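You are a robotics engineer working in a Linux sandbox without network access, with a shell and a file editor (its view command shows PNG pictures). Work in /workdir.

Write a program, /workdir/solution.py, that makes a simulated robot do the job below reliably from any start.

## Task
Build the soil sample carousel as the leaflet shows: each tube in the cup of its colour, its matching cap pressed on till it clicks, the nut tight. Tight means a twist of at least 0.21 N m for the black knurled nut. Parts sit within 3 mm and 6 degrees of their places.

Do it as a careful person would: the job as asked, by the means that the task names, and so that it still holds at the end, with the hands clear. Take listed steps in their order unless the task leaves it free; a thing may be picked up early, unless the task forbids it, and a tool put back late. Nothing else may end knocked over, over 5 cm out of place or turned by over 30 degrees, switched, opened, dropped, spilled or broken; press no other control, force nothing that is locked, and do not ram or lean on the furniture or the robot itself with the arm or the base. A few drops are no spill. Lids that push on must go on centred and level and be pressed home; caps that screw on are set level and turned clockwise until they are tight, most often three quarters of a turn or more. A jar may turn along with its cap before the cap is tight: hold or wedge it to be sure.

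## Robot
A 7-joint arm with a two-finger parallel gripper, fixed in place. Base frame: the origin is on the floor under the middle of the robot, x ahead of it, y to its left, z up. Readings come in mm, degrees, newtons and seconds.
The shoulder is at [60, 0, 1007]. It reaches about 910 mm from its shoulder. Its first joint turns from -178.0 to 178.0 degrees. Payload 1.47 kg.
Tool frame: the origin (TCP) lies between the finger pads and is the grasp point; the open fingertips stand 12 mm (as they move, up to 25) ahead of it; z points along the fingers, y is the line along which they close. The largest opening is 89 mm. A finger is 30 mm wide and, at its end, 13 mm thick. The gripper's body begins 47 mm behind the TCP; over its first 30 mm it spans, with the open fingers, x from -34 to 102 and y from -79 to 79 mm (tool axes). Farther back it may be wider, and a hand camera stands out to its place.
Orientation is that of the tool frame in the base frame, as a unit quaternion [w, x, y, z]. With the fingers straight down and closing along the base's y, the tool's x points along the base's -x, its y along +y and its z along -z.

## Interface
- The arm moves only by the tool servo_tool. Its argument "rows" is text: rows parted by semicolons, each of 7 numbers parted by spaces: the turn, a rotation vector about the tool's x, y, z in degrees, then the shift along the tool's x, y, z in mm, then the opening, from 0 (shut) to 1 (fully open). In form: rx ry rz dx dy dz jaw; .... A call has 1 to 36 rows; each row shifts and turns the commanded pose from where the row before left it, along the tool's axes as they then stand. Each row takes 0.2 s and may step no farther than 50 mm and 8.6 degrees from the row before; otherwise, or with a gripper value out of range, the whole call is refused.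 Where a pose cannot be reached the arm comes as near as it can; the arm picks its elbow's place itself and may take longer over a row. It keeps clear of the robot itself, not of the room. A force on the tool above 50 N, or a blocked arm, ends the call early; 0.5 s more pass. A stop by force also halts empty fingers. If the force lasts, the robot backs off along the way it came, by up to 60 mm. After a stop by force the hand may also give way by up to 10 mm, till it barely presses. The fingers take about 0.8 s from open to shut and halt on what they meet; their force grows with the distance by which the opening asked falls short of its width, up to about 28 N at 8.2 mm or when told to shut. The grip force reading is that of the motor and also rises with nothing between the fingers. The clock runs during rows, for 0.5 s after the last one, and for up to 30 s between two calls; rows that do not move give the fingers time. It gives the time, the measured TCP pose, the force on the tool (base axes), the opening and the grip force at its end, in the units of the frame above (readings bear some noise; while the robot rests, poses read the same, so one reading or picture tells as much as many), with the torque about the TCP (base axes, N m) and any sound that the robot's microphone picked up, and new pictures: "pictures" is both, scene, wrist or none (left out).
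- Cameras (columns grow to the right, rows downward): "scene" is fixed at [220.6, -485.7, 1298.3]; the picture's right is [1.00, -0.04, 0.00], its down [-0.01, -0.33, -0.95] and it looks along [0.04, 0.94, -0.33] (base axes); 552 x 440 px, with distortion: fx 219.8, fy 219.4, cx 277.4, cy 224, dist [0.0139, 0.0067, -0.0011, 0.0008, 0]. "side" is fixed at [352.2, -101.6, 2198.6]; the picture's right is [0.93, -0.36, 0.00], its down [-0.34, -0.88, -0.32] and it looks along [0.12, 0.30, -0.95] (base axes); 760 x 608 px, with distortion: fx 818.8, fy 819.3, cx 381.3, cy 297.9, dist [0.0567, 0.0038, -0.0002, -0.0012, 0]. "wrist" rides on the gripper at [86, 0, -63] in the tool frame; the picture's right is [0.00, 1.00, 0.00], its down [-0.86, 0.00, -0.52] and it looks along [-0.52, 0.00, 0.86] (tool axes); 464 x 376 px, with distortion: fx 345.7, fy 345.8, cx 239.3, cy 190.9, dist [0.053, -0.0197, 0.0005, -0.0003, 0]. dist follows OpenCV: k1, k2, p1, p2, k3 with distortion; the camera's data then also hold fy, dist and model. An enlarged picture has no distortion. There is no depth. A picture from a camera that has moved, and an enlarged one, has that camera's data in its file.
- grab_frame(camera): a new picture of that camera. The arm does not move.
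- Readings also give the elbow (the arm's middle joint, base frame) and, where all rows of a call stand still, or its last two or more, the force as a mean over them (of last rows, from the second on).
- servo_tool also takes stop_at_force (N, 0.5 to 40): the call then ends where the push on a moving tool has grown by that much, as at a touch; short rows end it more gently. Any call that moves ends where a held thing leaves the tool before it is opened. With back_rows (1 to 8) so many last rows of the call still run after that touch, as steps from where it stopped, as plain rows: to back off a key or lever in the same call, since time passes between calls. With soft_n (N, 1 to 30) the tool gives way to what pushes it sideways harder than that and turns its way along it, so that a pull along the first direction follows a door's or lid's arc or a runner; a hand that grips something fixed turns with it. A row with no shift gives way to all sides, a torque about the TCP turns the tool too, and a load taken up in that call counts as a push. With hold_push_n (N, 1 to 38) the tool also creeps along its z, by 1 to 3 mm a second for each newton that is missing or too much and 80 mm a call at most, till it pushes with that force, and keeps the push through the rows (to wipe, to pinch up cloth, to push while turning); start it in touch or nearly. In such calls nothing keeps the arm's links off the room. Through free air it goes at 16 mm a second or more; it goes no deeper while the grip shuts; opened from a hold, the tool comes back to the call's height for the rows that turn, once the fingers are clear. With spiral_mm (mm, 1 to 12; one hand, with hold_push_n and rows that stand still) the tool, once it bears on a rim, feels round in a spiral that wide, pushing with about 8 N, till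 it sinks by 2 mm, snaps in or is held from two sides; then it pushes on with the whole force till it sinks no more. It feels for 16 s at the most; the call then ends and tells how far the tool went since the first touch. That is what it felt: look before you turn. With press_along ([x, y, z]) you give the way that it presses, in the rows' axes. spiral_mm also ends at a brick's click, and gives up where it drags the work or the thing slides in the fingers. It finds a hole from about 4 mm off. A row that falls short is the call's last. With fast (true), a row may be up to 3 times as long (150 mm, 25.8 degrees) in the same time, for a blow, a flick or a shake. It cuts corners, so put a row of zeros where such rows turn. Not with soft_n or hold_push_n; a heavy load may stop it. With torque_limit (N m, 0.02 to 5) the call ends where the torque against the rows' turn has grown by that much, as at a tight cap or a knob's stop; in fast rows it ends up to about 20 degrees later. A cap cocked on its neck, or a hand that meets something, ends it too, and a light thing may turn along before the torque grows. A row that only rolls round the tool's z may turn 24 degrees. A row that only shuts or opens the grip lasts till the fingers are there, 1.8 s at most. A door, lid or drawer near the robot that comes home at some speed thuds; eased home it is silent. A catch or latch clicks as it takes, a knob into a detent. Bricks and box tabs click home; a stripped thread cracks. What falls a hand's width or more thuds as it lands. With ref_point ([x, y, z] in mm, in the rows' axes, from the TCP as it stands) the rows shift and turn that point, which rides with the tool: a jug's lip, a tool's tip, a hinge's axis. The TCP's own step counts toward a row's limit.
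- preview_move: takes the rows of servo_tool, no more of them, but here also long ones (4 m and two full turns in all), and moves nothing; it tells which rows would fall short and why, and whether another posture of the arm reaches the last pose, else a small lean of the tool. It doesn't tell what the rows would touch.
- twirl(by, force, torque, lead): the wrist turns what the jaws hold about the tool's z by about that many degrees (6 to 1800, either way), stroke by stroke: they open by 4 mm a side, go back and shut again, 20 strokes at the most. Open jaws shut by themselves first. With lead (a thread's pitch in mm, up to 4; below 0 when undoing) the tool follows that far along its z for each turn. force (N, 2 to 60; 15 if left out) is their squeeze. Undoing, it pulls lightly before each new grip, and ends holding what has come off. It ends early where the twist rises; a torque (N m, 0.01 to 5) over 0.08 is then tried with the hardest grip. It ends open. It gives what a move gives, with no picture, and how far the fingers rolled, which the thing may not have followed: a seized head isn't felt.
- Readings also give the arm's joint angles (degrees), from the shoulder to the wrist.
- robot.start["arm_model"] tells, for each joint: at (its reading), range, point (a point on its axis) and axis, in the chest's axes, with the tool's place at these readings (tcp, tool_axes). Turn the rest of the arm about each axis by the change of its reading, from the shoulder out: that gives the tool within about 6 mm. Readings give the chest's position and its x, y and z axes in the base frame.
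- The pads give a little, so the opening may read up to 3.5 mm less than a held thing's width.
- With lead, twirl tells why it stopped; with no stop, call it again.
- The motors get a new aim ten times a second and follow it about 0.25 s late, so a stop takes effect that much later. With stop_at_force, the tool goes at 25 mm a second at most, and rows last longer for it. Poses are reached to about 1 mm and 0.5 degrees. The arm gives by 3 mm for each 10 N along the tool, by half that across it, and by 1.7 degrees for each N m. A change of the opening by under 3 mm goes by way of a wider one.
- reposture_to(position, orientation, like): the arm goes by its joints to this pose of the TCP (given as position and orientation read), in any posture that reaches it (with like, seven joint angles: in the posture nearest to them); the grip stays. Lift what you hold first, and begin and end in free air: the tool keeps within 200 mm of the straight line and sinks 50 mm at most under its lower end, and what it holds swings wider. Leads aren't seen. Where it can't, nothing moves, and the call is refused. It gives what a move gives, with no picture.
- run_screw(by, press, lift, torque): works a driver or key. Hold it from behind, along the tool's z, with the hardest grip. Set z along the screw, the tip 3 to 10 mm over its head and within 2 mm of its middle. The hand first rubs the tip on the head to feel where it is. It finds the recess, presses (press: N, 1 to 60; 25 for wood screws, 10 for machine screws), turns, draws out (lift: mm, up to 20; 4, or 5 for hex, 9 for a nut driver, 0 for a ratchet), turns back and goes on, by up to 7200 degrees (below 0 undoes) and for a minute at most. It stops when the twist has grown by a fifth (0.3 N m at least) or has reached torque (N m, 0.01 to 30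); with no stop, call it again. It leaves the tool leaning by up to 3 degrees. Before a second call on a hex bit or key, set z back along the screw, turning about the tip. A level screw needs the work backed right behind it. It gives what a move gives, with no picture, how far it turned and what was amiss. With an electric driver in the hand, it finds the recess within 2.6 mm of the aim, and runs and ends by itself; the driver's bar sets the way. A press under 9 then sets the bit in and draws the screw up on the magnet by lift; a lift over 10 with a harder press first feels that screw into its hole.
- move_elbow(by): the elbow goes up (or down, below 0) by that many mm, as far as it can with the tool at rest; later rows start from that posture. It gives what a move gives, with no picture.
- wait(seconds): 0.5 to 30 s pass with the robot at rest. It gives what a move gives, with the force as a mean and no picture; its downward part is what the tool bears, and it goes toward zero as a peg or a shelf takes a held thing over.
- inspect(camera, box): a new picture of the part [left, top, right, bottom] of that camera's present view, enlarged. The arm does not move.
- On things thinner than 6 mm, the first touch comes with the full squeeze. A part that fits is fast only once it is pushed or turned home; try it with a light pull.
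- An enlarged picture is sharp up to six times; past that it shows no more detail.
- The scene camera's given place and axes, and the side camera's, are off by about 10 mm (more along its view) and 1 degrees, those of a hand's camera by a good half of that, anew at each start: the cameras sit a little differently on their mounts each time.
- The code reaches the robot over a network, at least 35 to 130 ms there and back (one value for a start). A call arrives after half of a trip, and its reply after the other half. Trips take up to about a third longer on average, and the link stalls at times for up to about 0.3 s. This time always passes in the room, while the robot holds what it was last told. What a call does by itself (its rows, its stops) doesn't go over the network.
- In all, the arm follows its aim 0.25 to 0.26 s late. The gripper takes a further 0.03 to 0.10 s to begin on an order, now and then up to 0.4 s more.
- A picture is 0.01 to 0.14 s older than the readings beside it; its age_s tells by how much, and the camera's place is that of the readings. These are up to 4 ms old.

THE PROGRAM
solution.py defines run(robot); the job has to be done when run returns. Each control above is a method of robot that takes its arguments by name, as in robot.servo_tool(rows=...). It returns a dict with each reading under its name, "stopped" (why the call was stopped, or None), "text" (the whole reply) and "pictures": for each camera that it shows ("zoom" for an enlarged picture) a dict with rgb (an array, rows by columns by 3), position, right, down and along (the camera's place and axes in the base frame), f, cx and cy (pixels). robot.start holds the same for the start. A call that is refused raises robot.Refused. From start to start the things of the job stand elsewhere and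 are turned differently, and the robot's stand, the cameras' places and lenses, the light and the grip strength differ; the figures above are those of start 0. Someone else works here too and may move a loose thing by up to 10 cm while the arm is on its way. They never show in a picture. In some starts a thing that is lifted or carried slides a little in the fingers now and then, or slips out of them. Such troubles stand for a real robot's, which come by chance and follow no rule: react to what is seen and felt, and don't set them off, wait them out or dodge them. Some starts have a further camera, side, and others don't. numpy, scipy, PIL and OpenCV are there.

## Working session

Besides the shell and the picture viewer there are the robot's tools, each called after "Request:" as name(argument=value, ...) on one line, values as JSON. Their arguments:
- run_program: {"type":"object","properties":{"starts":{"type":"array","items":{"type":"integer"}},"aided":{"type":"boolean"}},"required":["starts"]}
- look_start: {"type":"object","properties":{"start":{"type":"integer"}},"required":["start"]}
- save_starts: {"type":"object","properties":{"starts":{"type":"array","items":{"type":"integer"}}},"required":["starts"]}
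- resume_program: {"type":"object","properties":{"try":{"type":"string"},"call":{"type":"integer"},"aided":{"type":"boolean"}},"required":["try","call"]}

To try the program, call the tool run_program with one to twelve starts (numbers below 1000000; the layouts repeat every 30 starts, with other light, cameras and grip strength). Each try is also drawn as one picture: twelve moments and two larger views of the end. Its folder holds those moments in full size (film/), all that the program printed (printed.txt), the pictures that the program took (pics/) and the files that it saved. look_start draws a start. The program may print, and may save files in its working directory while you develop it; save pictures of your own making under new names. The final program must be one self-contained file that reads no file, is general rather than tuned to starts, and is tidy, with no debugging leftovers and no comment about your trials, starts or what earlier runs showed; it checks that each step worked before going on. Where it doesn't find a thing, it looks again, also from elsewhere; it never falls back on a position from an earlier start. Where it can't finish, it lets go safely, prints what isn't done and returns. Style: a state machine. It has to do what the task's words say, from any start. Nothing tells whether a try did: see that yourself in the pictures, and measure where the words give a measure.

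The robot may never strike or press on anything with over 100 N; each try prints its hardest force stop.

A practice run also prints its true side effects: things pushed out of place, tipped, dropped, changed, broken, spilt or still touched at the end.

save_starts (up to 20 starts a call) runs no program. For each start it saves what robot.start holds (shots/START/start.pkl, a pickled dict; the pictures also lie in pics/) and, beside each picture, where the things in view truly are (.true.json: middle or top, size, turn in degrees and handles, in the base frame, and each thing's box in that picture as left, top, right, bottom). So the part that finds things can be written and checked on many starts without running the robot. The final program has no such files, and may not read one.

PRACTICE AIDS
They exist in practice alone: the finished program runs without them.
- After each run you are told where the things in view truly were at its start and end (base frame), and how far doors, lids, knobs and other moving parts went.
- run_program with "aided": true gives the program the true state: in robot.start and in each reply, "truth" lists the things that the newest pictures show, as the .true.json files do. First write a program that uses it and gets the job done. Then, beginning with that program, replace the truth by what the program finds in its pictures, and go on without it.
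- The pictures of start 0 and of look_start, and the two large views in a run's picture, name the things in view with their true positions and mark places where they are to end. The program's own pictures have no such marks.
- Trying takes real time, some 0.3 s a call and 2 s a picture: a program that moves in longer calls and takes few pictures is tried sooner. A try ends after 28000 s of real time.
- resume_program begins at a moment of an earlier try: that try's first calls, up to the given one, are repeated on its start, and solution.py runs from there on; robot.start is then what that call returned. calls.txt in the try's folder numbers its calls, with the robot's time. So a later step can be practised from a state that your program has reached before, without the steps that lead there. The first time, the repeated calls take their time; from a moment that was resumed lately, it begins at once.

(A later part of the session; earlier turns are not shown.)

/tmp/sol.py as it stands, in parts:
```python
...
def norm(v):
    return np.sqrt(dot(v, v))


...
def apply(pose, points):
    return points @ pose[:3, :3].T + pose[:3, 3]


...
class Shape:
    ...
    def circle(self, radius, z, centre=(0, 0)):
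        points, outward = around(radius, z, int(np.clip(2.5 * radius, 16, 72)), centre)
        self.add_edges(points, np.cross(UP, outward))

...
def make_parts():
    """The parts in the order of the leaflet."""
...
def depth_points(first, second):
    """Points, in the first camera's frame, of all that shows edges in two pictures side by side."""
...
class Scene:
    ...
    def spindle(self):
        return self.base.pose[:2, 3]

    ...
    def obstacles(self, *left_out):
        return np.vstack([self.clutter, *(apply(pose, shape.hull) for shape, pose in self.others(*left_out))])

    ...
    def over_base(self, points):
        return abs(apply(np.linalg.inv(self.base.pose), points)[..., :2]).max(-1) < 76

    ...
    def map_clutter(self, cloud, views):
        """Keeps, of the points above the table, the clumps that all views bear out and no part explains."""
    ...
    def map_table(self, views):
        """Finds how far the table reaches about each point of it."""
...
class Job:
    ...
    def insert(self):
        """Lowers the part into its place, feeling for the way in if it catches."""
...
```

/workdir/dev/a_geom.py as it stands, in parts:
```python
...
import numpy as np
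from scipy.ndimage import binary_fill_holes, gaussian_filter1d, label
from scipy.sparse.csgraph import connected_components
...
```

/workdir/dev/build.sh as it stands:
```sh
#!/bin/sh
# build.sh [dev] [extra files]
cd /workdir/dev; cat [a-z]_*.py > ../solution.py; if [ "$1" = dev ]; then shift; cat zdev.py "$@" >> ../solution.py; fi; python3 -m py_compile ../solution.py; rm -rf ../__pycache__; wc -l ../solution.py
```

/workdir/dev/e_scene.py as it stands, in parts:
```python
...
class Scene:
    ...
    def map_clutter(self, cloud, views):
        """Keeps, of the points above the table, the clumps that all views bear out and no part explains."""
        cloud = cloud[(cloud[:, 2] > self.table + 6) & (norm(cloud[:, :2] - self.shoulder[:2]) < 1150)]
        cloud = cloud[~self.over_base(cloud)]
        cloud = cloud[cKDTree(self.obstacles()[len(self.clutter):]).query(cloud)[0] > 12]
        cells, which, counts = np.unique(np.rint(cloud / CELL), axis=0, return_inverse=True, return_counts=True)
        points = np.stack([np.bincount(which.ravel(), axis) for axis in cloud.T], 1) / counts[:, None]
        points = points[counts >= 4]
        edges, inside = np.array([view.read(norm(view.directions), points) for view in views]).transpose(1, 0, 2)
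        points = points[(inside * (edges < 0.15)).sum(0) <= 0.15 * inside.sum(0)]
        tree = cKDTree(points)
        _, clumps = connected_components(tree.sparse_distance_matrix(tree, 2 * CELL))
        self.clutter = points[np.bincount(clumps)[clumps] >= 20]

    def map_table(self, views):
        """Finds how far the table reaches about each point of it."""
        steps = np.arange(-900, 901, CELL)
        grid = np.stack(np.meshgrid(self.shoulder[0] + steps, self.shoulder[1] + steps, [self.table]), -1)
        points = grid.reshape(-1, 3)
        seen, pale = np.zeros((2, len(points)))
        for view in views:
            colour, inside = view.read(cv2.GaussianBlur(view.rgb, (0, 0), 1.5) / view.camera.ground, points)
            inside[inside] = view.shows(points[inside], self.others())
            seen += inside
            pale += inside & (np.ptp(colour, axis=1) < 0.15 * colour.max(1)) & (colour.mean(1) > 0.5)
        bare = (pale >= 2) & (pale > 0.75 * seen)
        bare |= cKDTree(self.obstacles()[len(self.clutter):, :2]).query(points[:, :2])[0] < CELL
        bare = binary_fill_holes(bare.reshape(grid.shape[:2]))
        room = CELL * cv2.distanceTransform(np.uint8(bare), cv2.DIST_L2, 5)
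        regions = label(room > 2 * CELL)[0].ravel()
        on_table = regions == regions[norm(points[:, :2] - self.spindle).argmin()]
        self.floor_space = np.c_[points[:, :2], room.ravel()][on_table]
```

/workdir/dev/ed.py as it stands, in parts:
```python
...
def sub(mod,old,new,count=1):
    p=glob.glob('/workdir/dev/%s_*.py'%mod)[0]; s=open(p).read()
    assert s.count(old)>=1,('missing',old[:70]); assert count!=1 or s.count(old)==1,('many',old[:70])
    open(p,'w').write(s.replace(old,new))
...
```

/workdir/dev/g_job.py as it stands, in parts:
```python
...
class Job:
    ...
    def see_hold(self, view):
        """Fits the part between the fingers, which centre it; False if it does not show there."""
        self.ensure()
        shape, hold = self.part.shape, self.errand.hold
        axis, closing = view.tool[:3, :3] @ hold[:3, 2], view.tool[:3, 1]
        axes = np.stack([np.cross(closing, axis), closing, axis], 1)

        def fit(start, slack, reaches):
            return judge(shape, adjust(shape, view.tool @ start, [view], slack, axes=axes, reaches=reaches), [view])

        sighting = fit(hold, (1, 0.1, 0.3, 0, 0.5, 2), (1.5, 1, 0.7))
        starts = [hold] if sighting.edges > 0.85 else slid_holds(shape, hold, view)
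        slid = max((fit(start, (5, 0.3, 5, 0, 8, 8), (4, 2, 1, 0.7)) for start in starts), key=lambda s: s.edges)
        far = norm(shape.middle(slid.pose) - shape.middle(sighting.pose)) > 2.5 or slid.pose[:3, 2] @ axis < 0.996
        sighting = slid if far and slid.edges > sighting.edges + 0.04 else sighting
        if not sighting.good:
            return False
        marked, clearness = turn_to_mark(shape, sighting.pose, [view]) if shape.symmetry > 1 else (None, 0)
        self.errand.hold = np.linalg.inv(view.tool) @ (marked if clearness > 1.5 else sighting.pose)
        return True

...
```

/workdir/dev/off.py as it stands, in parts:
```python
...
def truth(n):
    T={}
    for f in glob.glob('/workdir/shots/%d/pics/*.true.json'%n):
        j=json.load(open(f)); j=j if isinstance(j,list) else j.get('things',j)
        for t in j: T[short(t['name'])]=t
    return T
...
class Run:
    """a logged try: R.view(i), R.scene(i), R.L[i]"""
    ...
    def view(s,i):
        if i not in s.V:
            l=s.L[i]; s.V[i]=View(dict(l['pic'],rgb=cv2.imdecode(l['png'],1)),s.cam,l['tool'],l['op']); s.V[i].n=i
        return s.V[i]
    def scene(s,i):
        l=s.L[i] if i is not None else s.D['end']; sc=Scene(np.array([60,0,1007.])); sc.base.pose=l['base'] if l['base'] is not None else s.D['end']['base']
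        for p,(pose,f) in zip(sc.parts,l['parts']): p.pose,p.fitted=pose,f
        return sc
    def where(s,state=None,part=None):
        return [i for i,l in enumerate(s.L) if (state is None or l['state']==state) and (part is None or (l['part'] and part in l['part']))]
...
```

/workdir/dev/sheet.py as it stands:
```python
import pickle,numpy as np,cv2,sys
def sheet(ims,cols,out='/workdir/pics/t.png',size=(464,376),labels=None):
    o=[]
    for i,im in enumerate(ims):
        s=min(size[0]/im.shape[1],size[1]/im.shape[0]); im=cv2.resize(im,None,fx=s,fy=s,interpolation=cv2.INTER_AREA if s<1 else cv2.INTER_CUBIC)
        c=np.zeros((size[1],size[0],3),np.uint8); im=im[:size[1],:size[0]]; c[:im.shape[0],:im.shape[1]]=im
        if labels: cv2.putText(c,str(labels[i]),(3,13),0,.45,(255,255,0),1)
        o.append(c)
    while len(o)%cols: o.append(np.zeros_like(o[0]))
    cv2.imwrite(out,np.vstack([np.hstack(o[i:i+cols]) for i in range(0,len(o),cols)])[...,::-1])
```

View /workdir/pics/t.png

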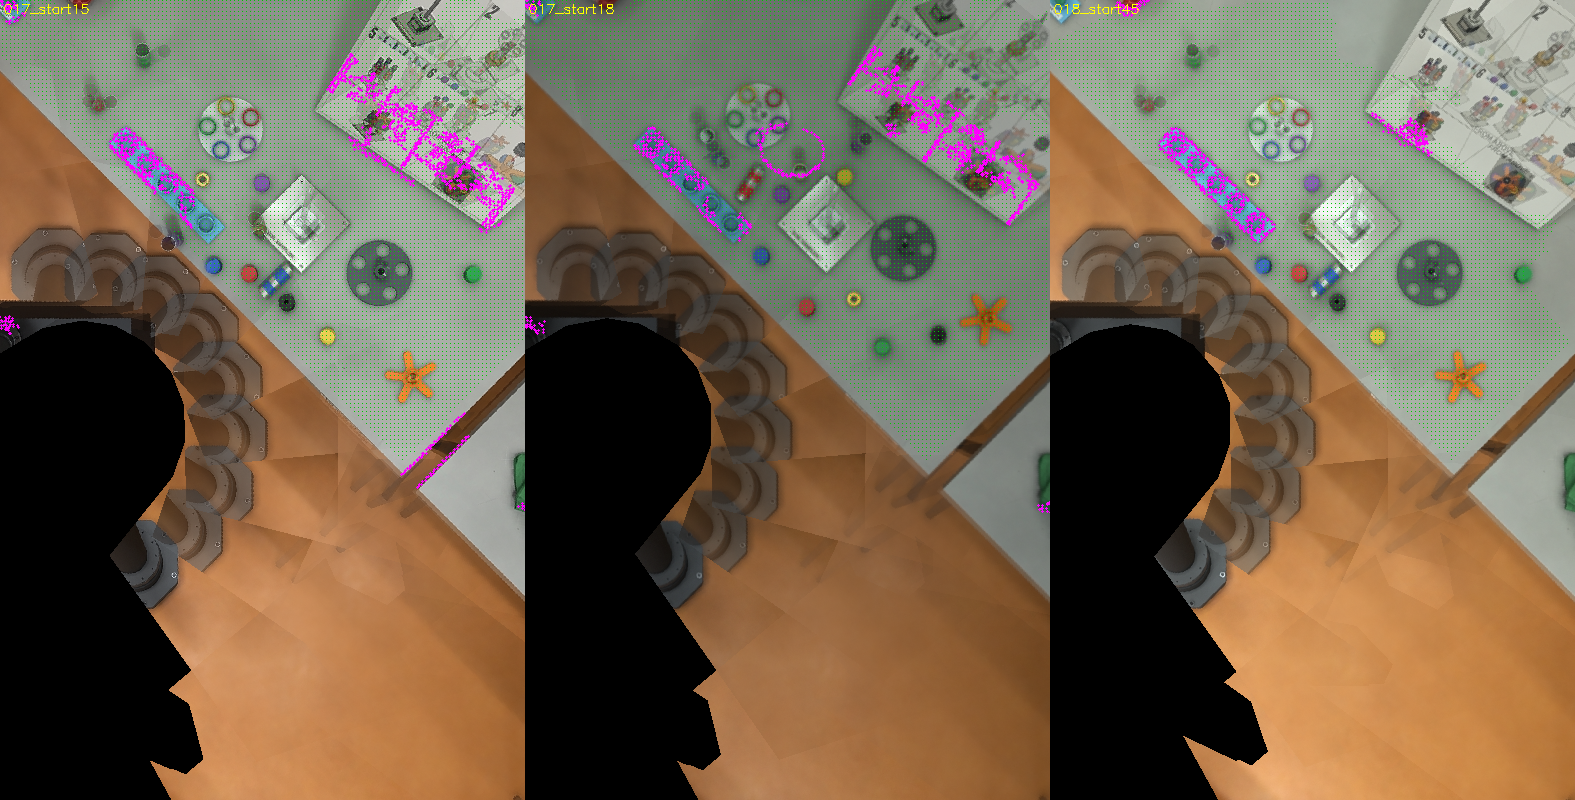

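```bash
cd /workdir && export OMP_NUM_THREADS=1 OPENBLAS_NUM_THREADS=1; python3 - <<'E'
import sys; sys.path.insert(0,'/workdir/dev')
from off import *
names=set()
for n in range(20):
    T=truth(n); names|=set(T)
    t=T.get('carousel leaflet'); b=[v for k,v in T.items() if 'base' in k][0]
    far=max(((norm(np.array(v['centre'][:2])-[60,0]),k) for k,v in T.items() if 'centre' in v and k in [p.name for p in make_parts()]))
    print(n,t and (t['centre'],t['size'],t['yaw'],t.get('tilt')),b['centre'],round(far[0]),far[1])
print(names)
E
sed -n '/^def depth_points/,/^def /p' dev/d_sight.py; cat dev/tstock.py
```

```text
def depth_points(first, second):
    """Points, in the first camera's frame, of all that shows edges in two pictures side by side."""
    baseline = second.eye - first.eye
    down = unit(np.cross(first.pose[:3, 2], baseline))
    axes = np.stack([unit(baseline), down, np.cross(unit(baseline), down)], 1)
    lens = np.array([[first.focal, 0, first.centre[0]], [0, first.focal, first.centre[1]], [0, 0, 1]])
    span = 112
    pair = [cv2.warpPerspective(view.rgb, lens @ axes.T @ view.pose[:3, :3] @ np.linalg.inv(lens),
                                tuple(map(int, view.size)), borderMode=cv2.BORDER_REPLICATE)
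            for view in (first, second)]
    matcher = cv2.StereoSGBM_create(0, span, 5, P1=300, P2=1500, disp12MaxDiff=1, uniquenessRatio=15,
                                    speckleWindowSize=60, speckleRange=1)
    shift = matcher.compute(*(np.pad(image, ((0, 0), (span, 0), (0, 0))) for image in pair))[:, span:] / 16
    tones = cv2.GaussianBlur(np.sqrt(pair[0].astype(np.float32)), (0, 0), 1)
    along, across = (norm(cv2.Sobel(tones, -1, *way) / 8) for way in ((1, 0), (0, 1)))
    telling = (along > 2 * first.faintest) & (along > 0.35 * across)
    v, u = np.nonzero(telling & (shift > 8) & (np.arange(first.size[0]) > shift + 2))
    local = np.c_[u - first.centre[0], v - first.centre[1], np.full(len(u), first.focal)]
    points = first.eye + (local * norm(baseline) / shift[v, u, None]) @ axes.T
    clear = ~first.behind_fingers(points, 4.0) & ~second.behind_fingers(points, 4.0)
    return apply(np.linalg.inv(first.pose), points[clear])
"""offline take_stock + plan on logged surveys"""
from off import *
import multiprocessing as mp
class FakeArm(Arm):
    def __init__(s): s.shoulder=np.array([60,0,1007.]); s.aim=tool_frame(np.array([400,300,1100,220,0.]))
def stock(name):
    R=Run(name); n=R.where('calibrate')[0]; V=[R.view(i) for i in range(n)]; T=R.truth0(); sc=R.scene(None); t0=time.time()
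    for p in sc.parts: p.pose=None; p.fitted=False
    cloud=np.vstack([apply(a.pose,depth_points(a,b)) for a,b in zip(V[::2],V[1::2])]); out=[]
    for p in sorted(sc.loose,key=lambda p:(p.kind=='tube',-p.shape.radius)):
        sc.find(p,V); t=T.get(p.name)
        if p.pose is None: out.append(p.name+' NONE')
        elif t and (norm(centre(p,p.pose)-t['centre'])>(6 if p.name=='star' else 2.5) or (abs(lean_of(p.pose)-t['tilt'])>4 and p.name!='collar') or (p.shape.symmetry and abs(wrap(yaw_of(p.pose)-t['yaw']))>4)): out.append('%s err%s lean%.0f/%s'%(p.name,rr(centre(p,p.pose)-t['centre']),lean_of(p.pose),t['tilt']))
    sc.map_clutter(cloud,V); sc.map_table(V); pickle.dump(sc,open('/tmp/sc_%s.pkl'%name,'wb')); print(name,'%.0fs'%(time.time()-t0),'clutter',len(sc.clutter),out,flush=True)
def plan(name):
    sc=pickle.load(open('/tmp/sc_%s.pkl'%name,'rb')); pl=Planner(FakeArm(),sc); out=[]; t0=time.time()
    im=np.zeros((400,400,3),np.uint8); px=lambda p:(int(200-(p[1]-sc.spindle[1])/3),int(200-(p[0]-sc.spindle[0])/3))
    for p in sc.floor_space: cv2.circle(im,px(p),2,(90,90,90),-1)
    for p in sc.clutter[np.argsort(sc.clutter[:,2])]: h=min(255,int((p[2]-740)*1.5)); cv2.circle(im,px(p),1,(h,60,255-h),-1)
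    for p in sc.obstacles()[len(sc.clutter):]: cv2.circle(im,px(p),0,(255,255,255),-1)
    for _ in range(40):
        if not sc.loose: break
        e=pl.next_errand()
        if e is None: out.append('STUCK '+sc.loose[0].name); break
        if e.fitting: e.part.fitted=True; e.part.pose=sc.place_of(e.part); out+=['(%s m%.0f)'%(e.part.name,e.merit)] if e.merit<5 else []
        else:
            cv2.arrowedLine(im,px(e.pick),px(e.spot),(0,255,0),1); out.append('%s t%d m%.0f'%(e.part.name,e.pick[4],e.merit))
            e.part.pose=levelled(tool_frame(pl.setting_down(e,e.spot,[e.heading])[0])@e.hold)
    print(name,'%.0fs'%(time.time()-t0),', '.join(out),flush=True); return im
if __name__=='__main__':
    names=sys.argv[2:]
    with mp.Pool(2) as p:
        if 's' in sys.argv[1]: p.map(stock,names,1)
        if 'p' in sys.argv[1]: sheet(p.map(plan,names,1),4,size=(400,400),labels=names)Traceback (most recent call last):
  File "<stdin>", line 6, in <module>
IndexError: list index out of range
```

```bash
cd /workdir && export OMP_NUM_THREADS=1 OPENBLAS_NUM_THREADS=1; python3 - <<'E'
import sys; sys.path.insert(0,'/workdir/dev')
from off import *
names=set()
for n in range(20):
    T=truth(n); names|=set(T)
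    t=T.get('carousel leaflet')
    far=max(((norm(np.array(v['centre'][:2])-[60,0]),k,v['centre']) for k,v in T.items() if 'centre' in v and k in [p.name for p in make_parts()]))
    print(n,t and {k:t[k] for k in t if k not in('name','box')},round(far[0]),far[1:])
print(names)
E
sed -n '1,215p' dev/d_sight.py
```

```text
0 None 829 ('star', [853.0, 243.0, 750.0])
1 None 658 ('cup plate', [229.0, 636.0, 762.0])
2 None 718 ('blue tube', [221.0, 700.0, 777.0])
3 None 812 ('green cap', [825.0, 271.0, 747.0])
4 None 829 ('purple tube', [327.0, 785.0, 777.0])
5 None 774 ('blue tube', [172.0, 766.0, 777.0])
6 None 721 ('blue tube', [351.0, 660.0, 777.0])
7 None 742 ('green cap', [760.0, 245.0, 747.0])
8 None 751 ('star', [810.0, 28.0, 750.0])
9 None 787 ('star', [826.0, 181.0, 750.0])
10 None 725 ('star', [781.0, 79.0, 750.0])
11 None 741 ('green tube', [758.0, 248.0, 777.0])
12 None 768 ('green tube', [341.0, 715.0, 777.0])
13 None 637 ('nut', [667.0, -194.0, 750.0])
14 None 703 ('green tube', [47.0, 703.0, 777.0])
15 None 838 ('green cap', [842.0, 300.0, 747.0])
16 None 657 ('red tube', [398.0, 563.0, 777.0])
17 None 777 ('green cap', [693.0, -451.0, 747.0])
18 None 795 ('star', [825.0, 217.0, 750.0])
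19 None 767 ('green tube', [210.0, 752.0, 777.0])
{'cup plate', 'blue tube', 'red tube', 'nut', 'yellow tube', 'red cap', 'guide plate', 'purple cap', 'purple tube', 'collar', 'star', 'yellow cap', 'green tube', 'green cap', 'blue cap'}


# ---------------------------------------------------------------------------------------------
# Sight
# ---------------------------------------------------------------------------------------------

CLEAR = 32


def finger_boxes(opening):
    """The boxes of the finger on the side of +y: lowest and highest corner in the tool frame."""
    y, tip = opening / 2, fingertip(opening)
    return np.array([[[-15, y, tip - 38], [15, y + 7, tip]],
                     [[-8, y, tip - 50], [8, y + 13, tip]],
                     [[-12, y + 2, tip - 75], [12, y + 24, tip - 36]],
                     [[-12, y + 2, tip - 80], [12, y + 40, tip - 52]]])


class Camera:
    """The hand camera: where it sits on the tool, and how it renders the table's colour."""

    def __init__(self, picture, tool):
        axes = np.array([picture["right"], picture["down"], picture["along"]]).T
        self.mount = np.linalg.inv(tool) @ frame(picture["position"], Rotation.from_matrix(axes).as_matrix())
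        self.box = [0, 0, picture["rgb"].shape[1], picture["rgb"].shape[0]]
        self.ground = np.ones(3)

    def hand_at(self, eye, heading, tilt):
        """The hand pose that puts the camera at a point."""
        hand = np.array([0, 0, 0, heading, tilt], float)
        hand[:3] = eye - tool_axes(hand) @ self.mount[:3, 3]
        return hand

    def hand_facing(self, point, distance, heading, tilt):
        along = tool_axes([0, 0, 0, heading, tilt]) @ self.mount[:3, 2]
        return self.hand_at(point - distance * along, heading, tilt)


class View:
    """An undistorted picture of the hand camera, with the pose of the tool that took it."""

    def __init__(self, picture, camera, tool, opening):
        self.rgb, self.camera, self.tool, self.opening = picture["rgb"], camera, tool, opening
        self.focal, self.centre = picture["f"], np.array([picture["cx"], picture["cy"]])
        self.size = np.array(self.rgb.shape[1::-1])
        self.tones = np.sqrt(self.rgb.astype(np.float32))
        smooth = cv2.GaussianBlur(self.tones, (0, 0), 0.8)
        x, y = (cv2.Sobel(smooth, -1, *way) / 8 for way in ((1, 0), (0, 1)))
        self.faintest = max(0.07, 4 * float(np.median(norm(x[::4, ::4]))))
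        doubled = np.stack([dot(x, x) - dot(y, y), 2 * dot(x, y)], -1)
        strength = dot(x, x) + dot(y, y) + (3 * self.faintest) ** 2
        self.directions = cv2.GaussianBlur(doubled / strength[..., None], (0, 0), 1.4)

    @property
    def pose(self):
        return self.tool @ self.camera.mount

    @property
    def eye(self):
        return self.pose[:3, 3]

    def project(self, points):
        """The pixels of points, and whether they lie in the picture."""
        pose = self.pose
        x, y, depth = np.moveaxis((points - pose[:3, 3]) @ pose[:3, :3], -1, 0)
        scale = self.focal / np.maximum(depth, 1.0)
        u, v = x * scale + self.centre[0], y * scale + self.centre[1]
        inside = (u > 2) & (v > 2) & (u < self.size[0] - 3) & (v < self.size[1] - 3) & (depth > 20)
        return np.stack([u, v], -1), inside

    def rays(self, pixels):
        local = np.concatenate([(pixels - self.centre) / self.focal, np.ones_like(pixels[..., :1])], -1)
        return local @ self.pose[:3, :3].T

    def read(self, image, points, *layers):
        """What an image of this view holds at points, and whether they lie in it."""
        pixels, inside = self.project(points)
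        pixels = np.rint(pixels * inside[..., None]).astype(int)
        return image[(pixels[..., 1], pixels[..., 0], *layers)], inside

    @cached_property
    def colours(self):
        """How strongly each pixel shows each colour; it counts in full from CLEAR on."""
        relative = np.float32(cv2.GaussianBlur(self.rgb, (0, 0), 0.7) / self.camera.ground)
        hue, saturation, value = cv2.split(cv2.cvtColor(relative, cv2.COLOR_RGB2HSV))
        layers = [saturation / least * (abs(wrap(hue - middle)) < spread) * (value > 0.2)
                  for middle, spread, least in HUES.values()]
        layers[COLOURS.index("grey")] *= (value < 0.95) & (saturation < 0.3)
        layers.append((0.62 - value) / 0.17 * (saturation < 0.35))
        return np.uint8(np.clip(CLEAR * np.stack(layers, -1), 0, 255))

    def behind_fingers(self, points, margin=0.8):
        to_tool, hidden = np.linalg.inv(self.tool), np.zeros(len(points), bool)
        for mirror in ([1, 1, 1], [1, -1, 1]):
            eye = self.camera.mount[:3, 3] * mirror
            way = apply(to_tool, points) * mirror - eye + 1e-9
            for low, high in finger_boxes(self.opening):
                crossings = np.sort([(low - margin - eye) / way, (high + margin - eye) / way], axis=0)
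                hidden |= crossings[0].max(1) < np.minimum(crossings[1].min(1), 1.0)
        return hidden

    def shows(self, points, things):
        """Which points lie in the picture, hidden neither by fingers nor by (shape, pose) pairs."""
        seen = self.project(points)[1] & ~self.behind_fingers(points)
        return seen & ~behind(points, self.eye, things)


def behind(points, eye, things):
    """Which points are hidden from an eye by the bodies of (shape, pose) pairs."""
    hidden, skin = np.zeros(len(points), bool), 0.25
    rays = unit(points - eye)
    for shape, pose in things:
        middle = shape.middle(pose) - eye
        if not (dot(middle, middle) - (rays @ middle) ** 2 < shape.radius ** 2 + shape.height ** 2 / 4).any():
            continue
        to_part = np.linalg.inv(pose)
        local = apply(to_part, points)
        way = apply(to_part, eye) - local + 1e-9
        x, y, inner, outer, bottom, top = shape.bodies.T[:, :, None]
        enter, leave = np.sort([(bottom + skin - local[:, 2]) / way[:, 2],
                                (top - skin - local[:, 2]) / way[:, 2]], axis=0).clip(0, 1)
        x, y = local[:, 0] - x, local[:, 1] - y
        nearest = np.clip(-(x * way[:, 0] + y * way[:, 1]) / dot(way[:, :2], way[:, :2]), enter, leave)
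        first, least, last = (np.hypot(x + t * way[:, 0], y + t * way[:, 1]) for t in (enter, nearest, leave))
        hidden |= ((leave > enter) & (least < outer - skin)
                   & (np.maximum(first, last) > inner + skin)).any(0)
    return hidden


def placed(poses, points, shifted=True):
    """Points, or directions, of a part at one pose or at many."""
    turned = points @ np.swapaxes(poses[..., :3, :3], -1, -2)
    return turned + poses[..., None, :3, 3] if shifted else turned


def outline(edges, poses, eye):
    """The points and tangents of a shape's edges as an eye sees them."""
    points, tangents = placed(poses, edges[:, :3]), placed(poses, edges[:, 3:6], shifted=False)
    sideways = np.cross(tangents, eye - points)
    distance = np.maximum(norm(sideways), 20.0)[..., None]
    sideways, radius = unit(sideways), edges[:, 6:]
    lean = radius / distance
    return points + radius * (sideways * np.sqrt(1 - lean ** 2) + np.cross(sideways, tangents) * lean), tangents


def picture_normals(view, points, tangents):
    along = unit(view.project(points + 0.1 * tangents)[0] - view.project(points)[0])
    return along, np.stack([-along[..., 1], along[..., 0]], -1)


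def match_edges(shape, pose, view, others, reach):
    """Seeks the shape's visible edges in a picture, up to reach mm from where they should be.

    Gives the indices of the edges sought, whether each was found, and the plane through the eye
    that it was found in, as a normal in the camera's axes.
    """
    points, tangents = outline(shape.edges, pose, view.eye)
    sought = np.flatnonzero(view.shows(points, [(shape, pose), *others]))
    if len(sought) < 8:
        return sought[:0], np.zeros(0, bool), np.zeros((0, 3))
    pixels = view.project(points[sought])[0]
    along, across = picture_normals(view, points[sought], tangents[sought])
    reach = max(1.5, reach * view.focal / norm(pose[:3, 3] - view.eye))
    steps = np.arange(-reach - 3, reach + 3.1, 0.5)
    profiles = 0
    for aside in (-1.5, 0, 1.5):
        at = (pixels + aside * along)[:, None] + steps[:, None] * across[:, None]
        profiles = profiles + cv2.remap(view.tones, at.astype(np.float32), None, cv2.INTER_LINEAR,
                                        borderMode=cv2.BORDER_REPLICATE) / 3
    slope = 2 * norm(gaussian_filter1d(profiles, 1.3, axis=1, order=1))
    before, here, after = slope[:, :-2], slope[:, 1:-1], slope[:, 2:]
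    offsets = steps[1:-1] + 0.25 * (before - after) / np.minimum(before - 2 * here + after, -1e-9)
    peaks = (here >= before) & (here > after) & (here > view.faintest) & (abs(offsets) < reach)
    merit = peaks * here / (here + 0.5) * np.exp(-np.minimum(offsets / reach, 2).clip(-2) ** 2)
    best = np.arange(len(sought)), merit.argmax(1)
    found = pixels + np.where(peaks[best], offsets[best], 0)[:, None] * across
    planes = unit(np.cross(view.rays(found), view.rays(found + along))) @ view.pose[:3, :3]
    return sought, peaks[best], planes


def misfit(shape, pose, view, match):
    """For the edges found: their points, planes, distances from these, and the noise to expect."""
    sought, found, planes = match
    points = outline(shape.edges[sought[found]], pose, view.eye)[0]
    planes, rays = planes[found] @ view.pose[:3, :3].T, points - view.eye
    return points, planes, dot(planes, rays), np.hypot(0.15, 0.4 * norm(rays) / view.focal)


def moved(pose, change, axes, pivot):
    """A pose shifted along axes and turned about them at a pivot."""
    rotation = turn(axes @ change[3:])
    return frame(pivot + axes @ change[:3] - rotation @ pivot, rotation) @ pose


def adjust(shape, guess, views, slack, others=(), axes=np.eye(3), reaches=(4, 2, 1, 0.7),
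           calibrate=False, starts=None):
    """Fits a shape's edges to pictures; slack tells how far it may shift and turn, along axes.

    With calibrate, the camera's mount is fitted too; starts then gives for each view the pose
    at which that view by itself shows the shape.
    """
    camera, pivot = views[0].camera, shape.middle(guess)
    slack = np.r_[slack, np.array([20, 20, 20, 2, 2, 2]) * calibrate]
    mount, change, pose = camera.mount, np.zeros(12), guess
    for reach in reaches:
        matches = [match_edges(shape, start, view, others, reach)
                   for view, start in zip(views, starts or [pose] * len(views))]
        for step in range(6 if starts else 3):
            normal, target = np.eye(12), -change
            for view, match in zip(views, matches):
                points, planes, gaps, noise = misfit(shape, pose, view, match)
                own = view.pose[:3, :3]
                rows = slack * np.c_[planes @ axes, np.radians(np.cross(points - pivot, planes)) @ axes,
                                     -planes @ own, -np.radians(np.cross(points - view.eye, planes)) @ own]
                scale = np.maximum(noise, 20 / 2.5 ** step if starts else reach / 3)
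```

```bash
cd /workdir && export OMP_NUM_THREADS=1 OPENBLAS_NUM_THREADS=1; cat > dev/tclut.py <<'E'
import sys; sys.path.insert(0,'/workdir/dev')
from off import *
import multiprocessing as mp
def one(n):
    R=Run(n); k=R.where('calibrate')[0]; V=[R.view(i) for i in range(k)]; i=[j for j in range(k,len(R.L)) if R.L[j]['state'] not in('calibrate','survey')][0]; sc=R.scene(i)
    cloud=np.vstack([apply(a.pose,depth_points(a,b)) for a,b in zip(V[::2],V[1::2])])
    sc.map_clutter(cloud,V); sc.map_table(V)
    im=np.zeros((400,400,3),np.uint8); px=lambda p:(int(200+(p[0]-sc.spindle[0])/3),int(200-(p[1]-sc.spindle[1])/3))
    for p in sc.floor_space[sc.floor_space[:,2]>20]: cv2.circle(im,px(p),1,(70,70,70),-1)
    c=cloud[cloud[:,2]>748]
    for p in c[::5]: cv2.circle(im,px(p),0,(0,110,0),-1)
    for p in sc.clutter[np.argsort(sc.clutter[:,2])]: h=min(255,int((p[2]-740)*1.5)); cv2.circle(im,px(p),1,(h,60,255-h),-1)
    for p in sc.obstacles()[len(sc.clutter):]: cv2.circle(im,px(p),0,(255,255,255),-1)
    cv2.circle(im,px(sc.shoulder),int(700/3),(200,200,0),1)
    print(n,len(sc.clutter),round(sc.clutter[:,2].max()),flush=True)
    return im
if __name__=='__main__':
    with mp.Pool(2) as p: sheet(p.map(one,sys.argv[1:],1),4,size=(400,400),labels=sys.argv[1:])
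E
python3 dev/tclut.py 017_start15 017_start18 018_start45 018_start31 018_start34 018_start37 018_start40 018_start43
```

```text
017_start18 2582 977
017_start15 2749 982
018_start31 3132 1010
018_start45 2959 990
018_start34 2683 999
018_start37 2960 1003
018_start40 2863 985
018_start43 4347 1004
```

View /workdir/pics/t.png

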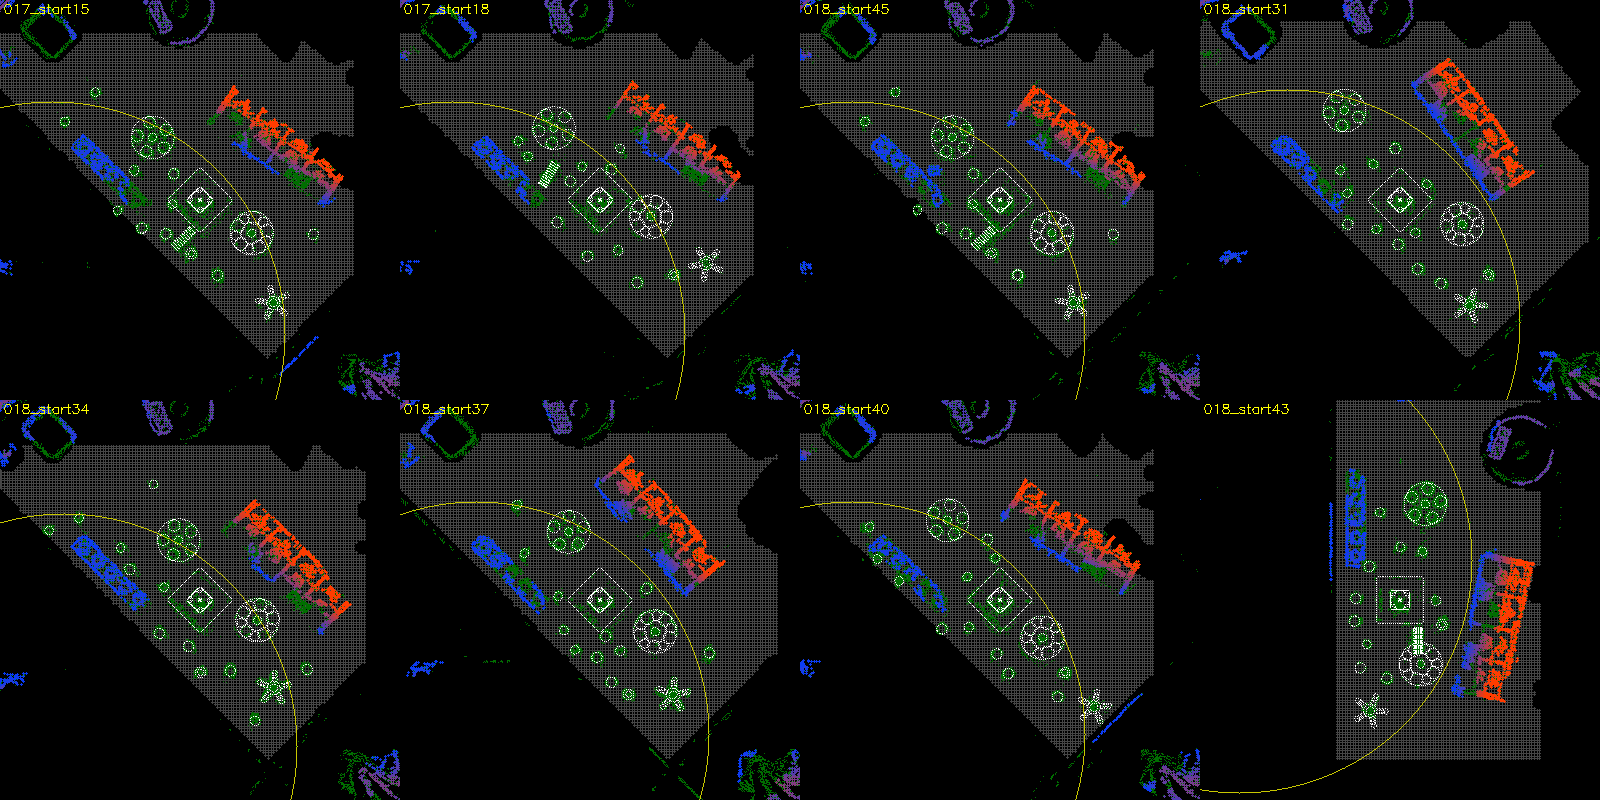

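```bash
cd /workdir && export OMP_NUM_THREADS=1 OPENBLAS_NUM_THREADS=1; cat dev/ed.py; python3 - <<'E'
import sys; sys.path.insert(0,'/workdir/dev')
from ed import *
sub('e','''        """Keeps, of the points above the table, the clumps that all views bear out and no part explains."""
        cloud = cloud[(cloud[:, 2] > self.table + 6) & (norm(cloud[:, :2] - self.shoulder[:2]) < 1150)]
''','''        """Keeps, of the points above the table, the clumps that all views bear out and no part explains.

        What is known to stand taller than any part stays on the map till a view gainsays it.
        """
        cloud = np.vstack([cloud, *[self.clutter[self.clutter[:, 2] > self.table + 100]] * 4])
        cloud = cloud[(cloud[:, 2] > self.table + 6) & (norm(cloud[:, :2] - self.shoulder[:2]) < 1150)]
''')
sub('e','''        bare = binary_fill_holes(bare.reshape(grid.shape[:2]))
''','''        patches = label(~bare.reshape(grid.shape[:2]))[0]
        bare = (patches == 0) | (np.bincount(patches.ravel())[patches] < 25)
''')
sub('e','''"""Finds how far the table reaches about each point of it."""''','''"""Finds how far the bare table reaches about each point of it."""''')
sub('a','binary_fill_holes, ','')
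sub('g','''        sighting = slid if far and slid.edges > sighting.edges + 0.04 else sighting
''','''        sighting = slid if slid.edges > sighting.edges + (0.04 if far else 0.15) else sighting
''')
E
python3 dev/tclut.py 017_start15 017_start18 018_start45 018_start31 018_start34 018_start37 018_start40 018_start43
```

```text
import re,glob
def sub(mod,old,new,count=1):
    p=glob.glob('/workdir/dev/%s_*.py'%mod)[0]; s=open(p).read()
    assert s.count(old)>=1,('missing',old[:70]); assert count!=1 or s.count(old)==1,('many',old[:70])
    open(p,'w').write(s.replace(old,new))
def redef(mod,name,new):
    """replace a def/class (with decorators) by name; name may be Class.method"""
    import ast
    p=glob.glob('/workdir/dev/%s_*.py'%mod)[0]; s=open(p).read(); L=s.split('\n'); node=ast.parse(s)
    for n in name.split('.'): node=next(x for x in node.body if getattr(x,'name',None)==n)
    a=min([node.lineno]+[d.lineno for d in node.decorator_list])-1; b=node.end_lineno
    if not new.strip():
        while a>0 and not L[a-1].strip(): a-=1
    L[a:b]=new.strip('\n').split('\n') if new.strip() else []
    open(p,'w').write('\n'.join(L))
017_start15 2749 982
017_start18 2582 977
018_start45 2959 990
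018_start31 3132 1010
018_start37 2960 1003
018_start34 2683 999
018_start40 2863 985
018_start43 4347 1004
```

View /workdir/pics/t.png

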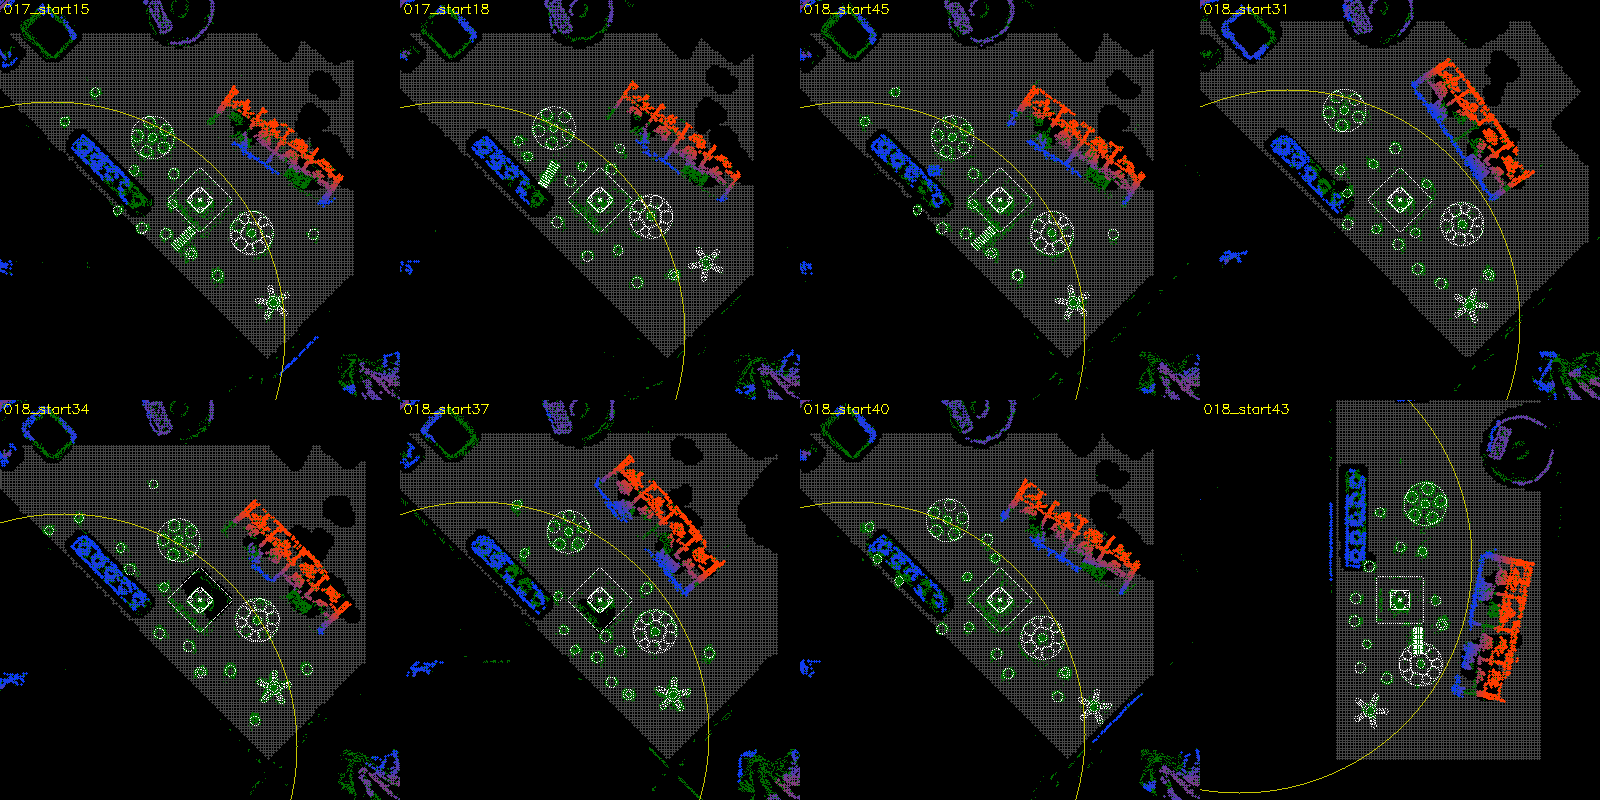

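```bash
cd /workdir && python3 - <<'E'
import sys; sys.path.insert(0,'/workdir/dev')
from ed import *
sub('e','''        bare = (pale >= 2) & (pale > 0.75 * seen)
''','''        bare = (pale >= 2) & (pale > 0.75 * seen) | self.over_base(points)
''')
E
sh dev/build.sh dev
```

```text
2240 ../solution.py
```

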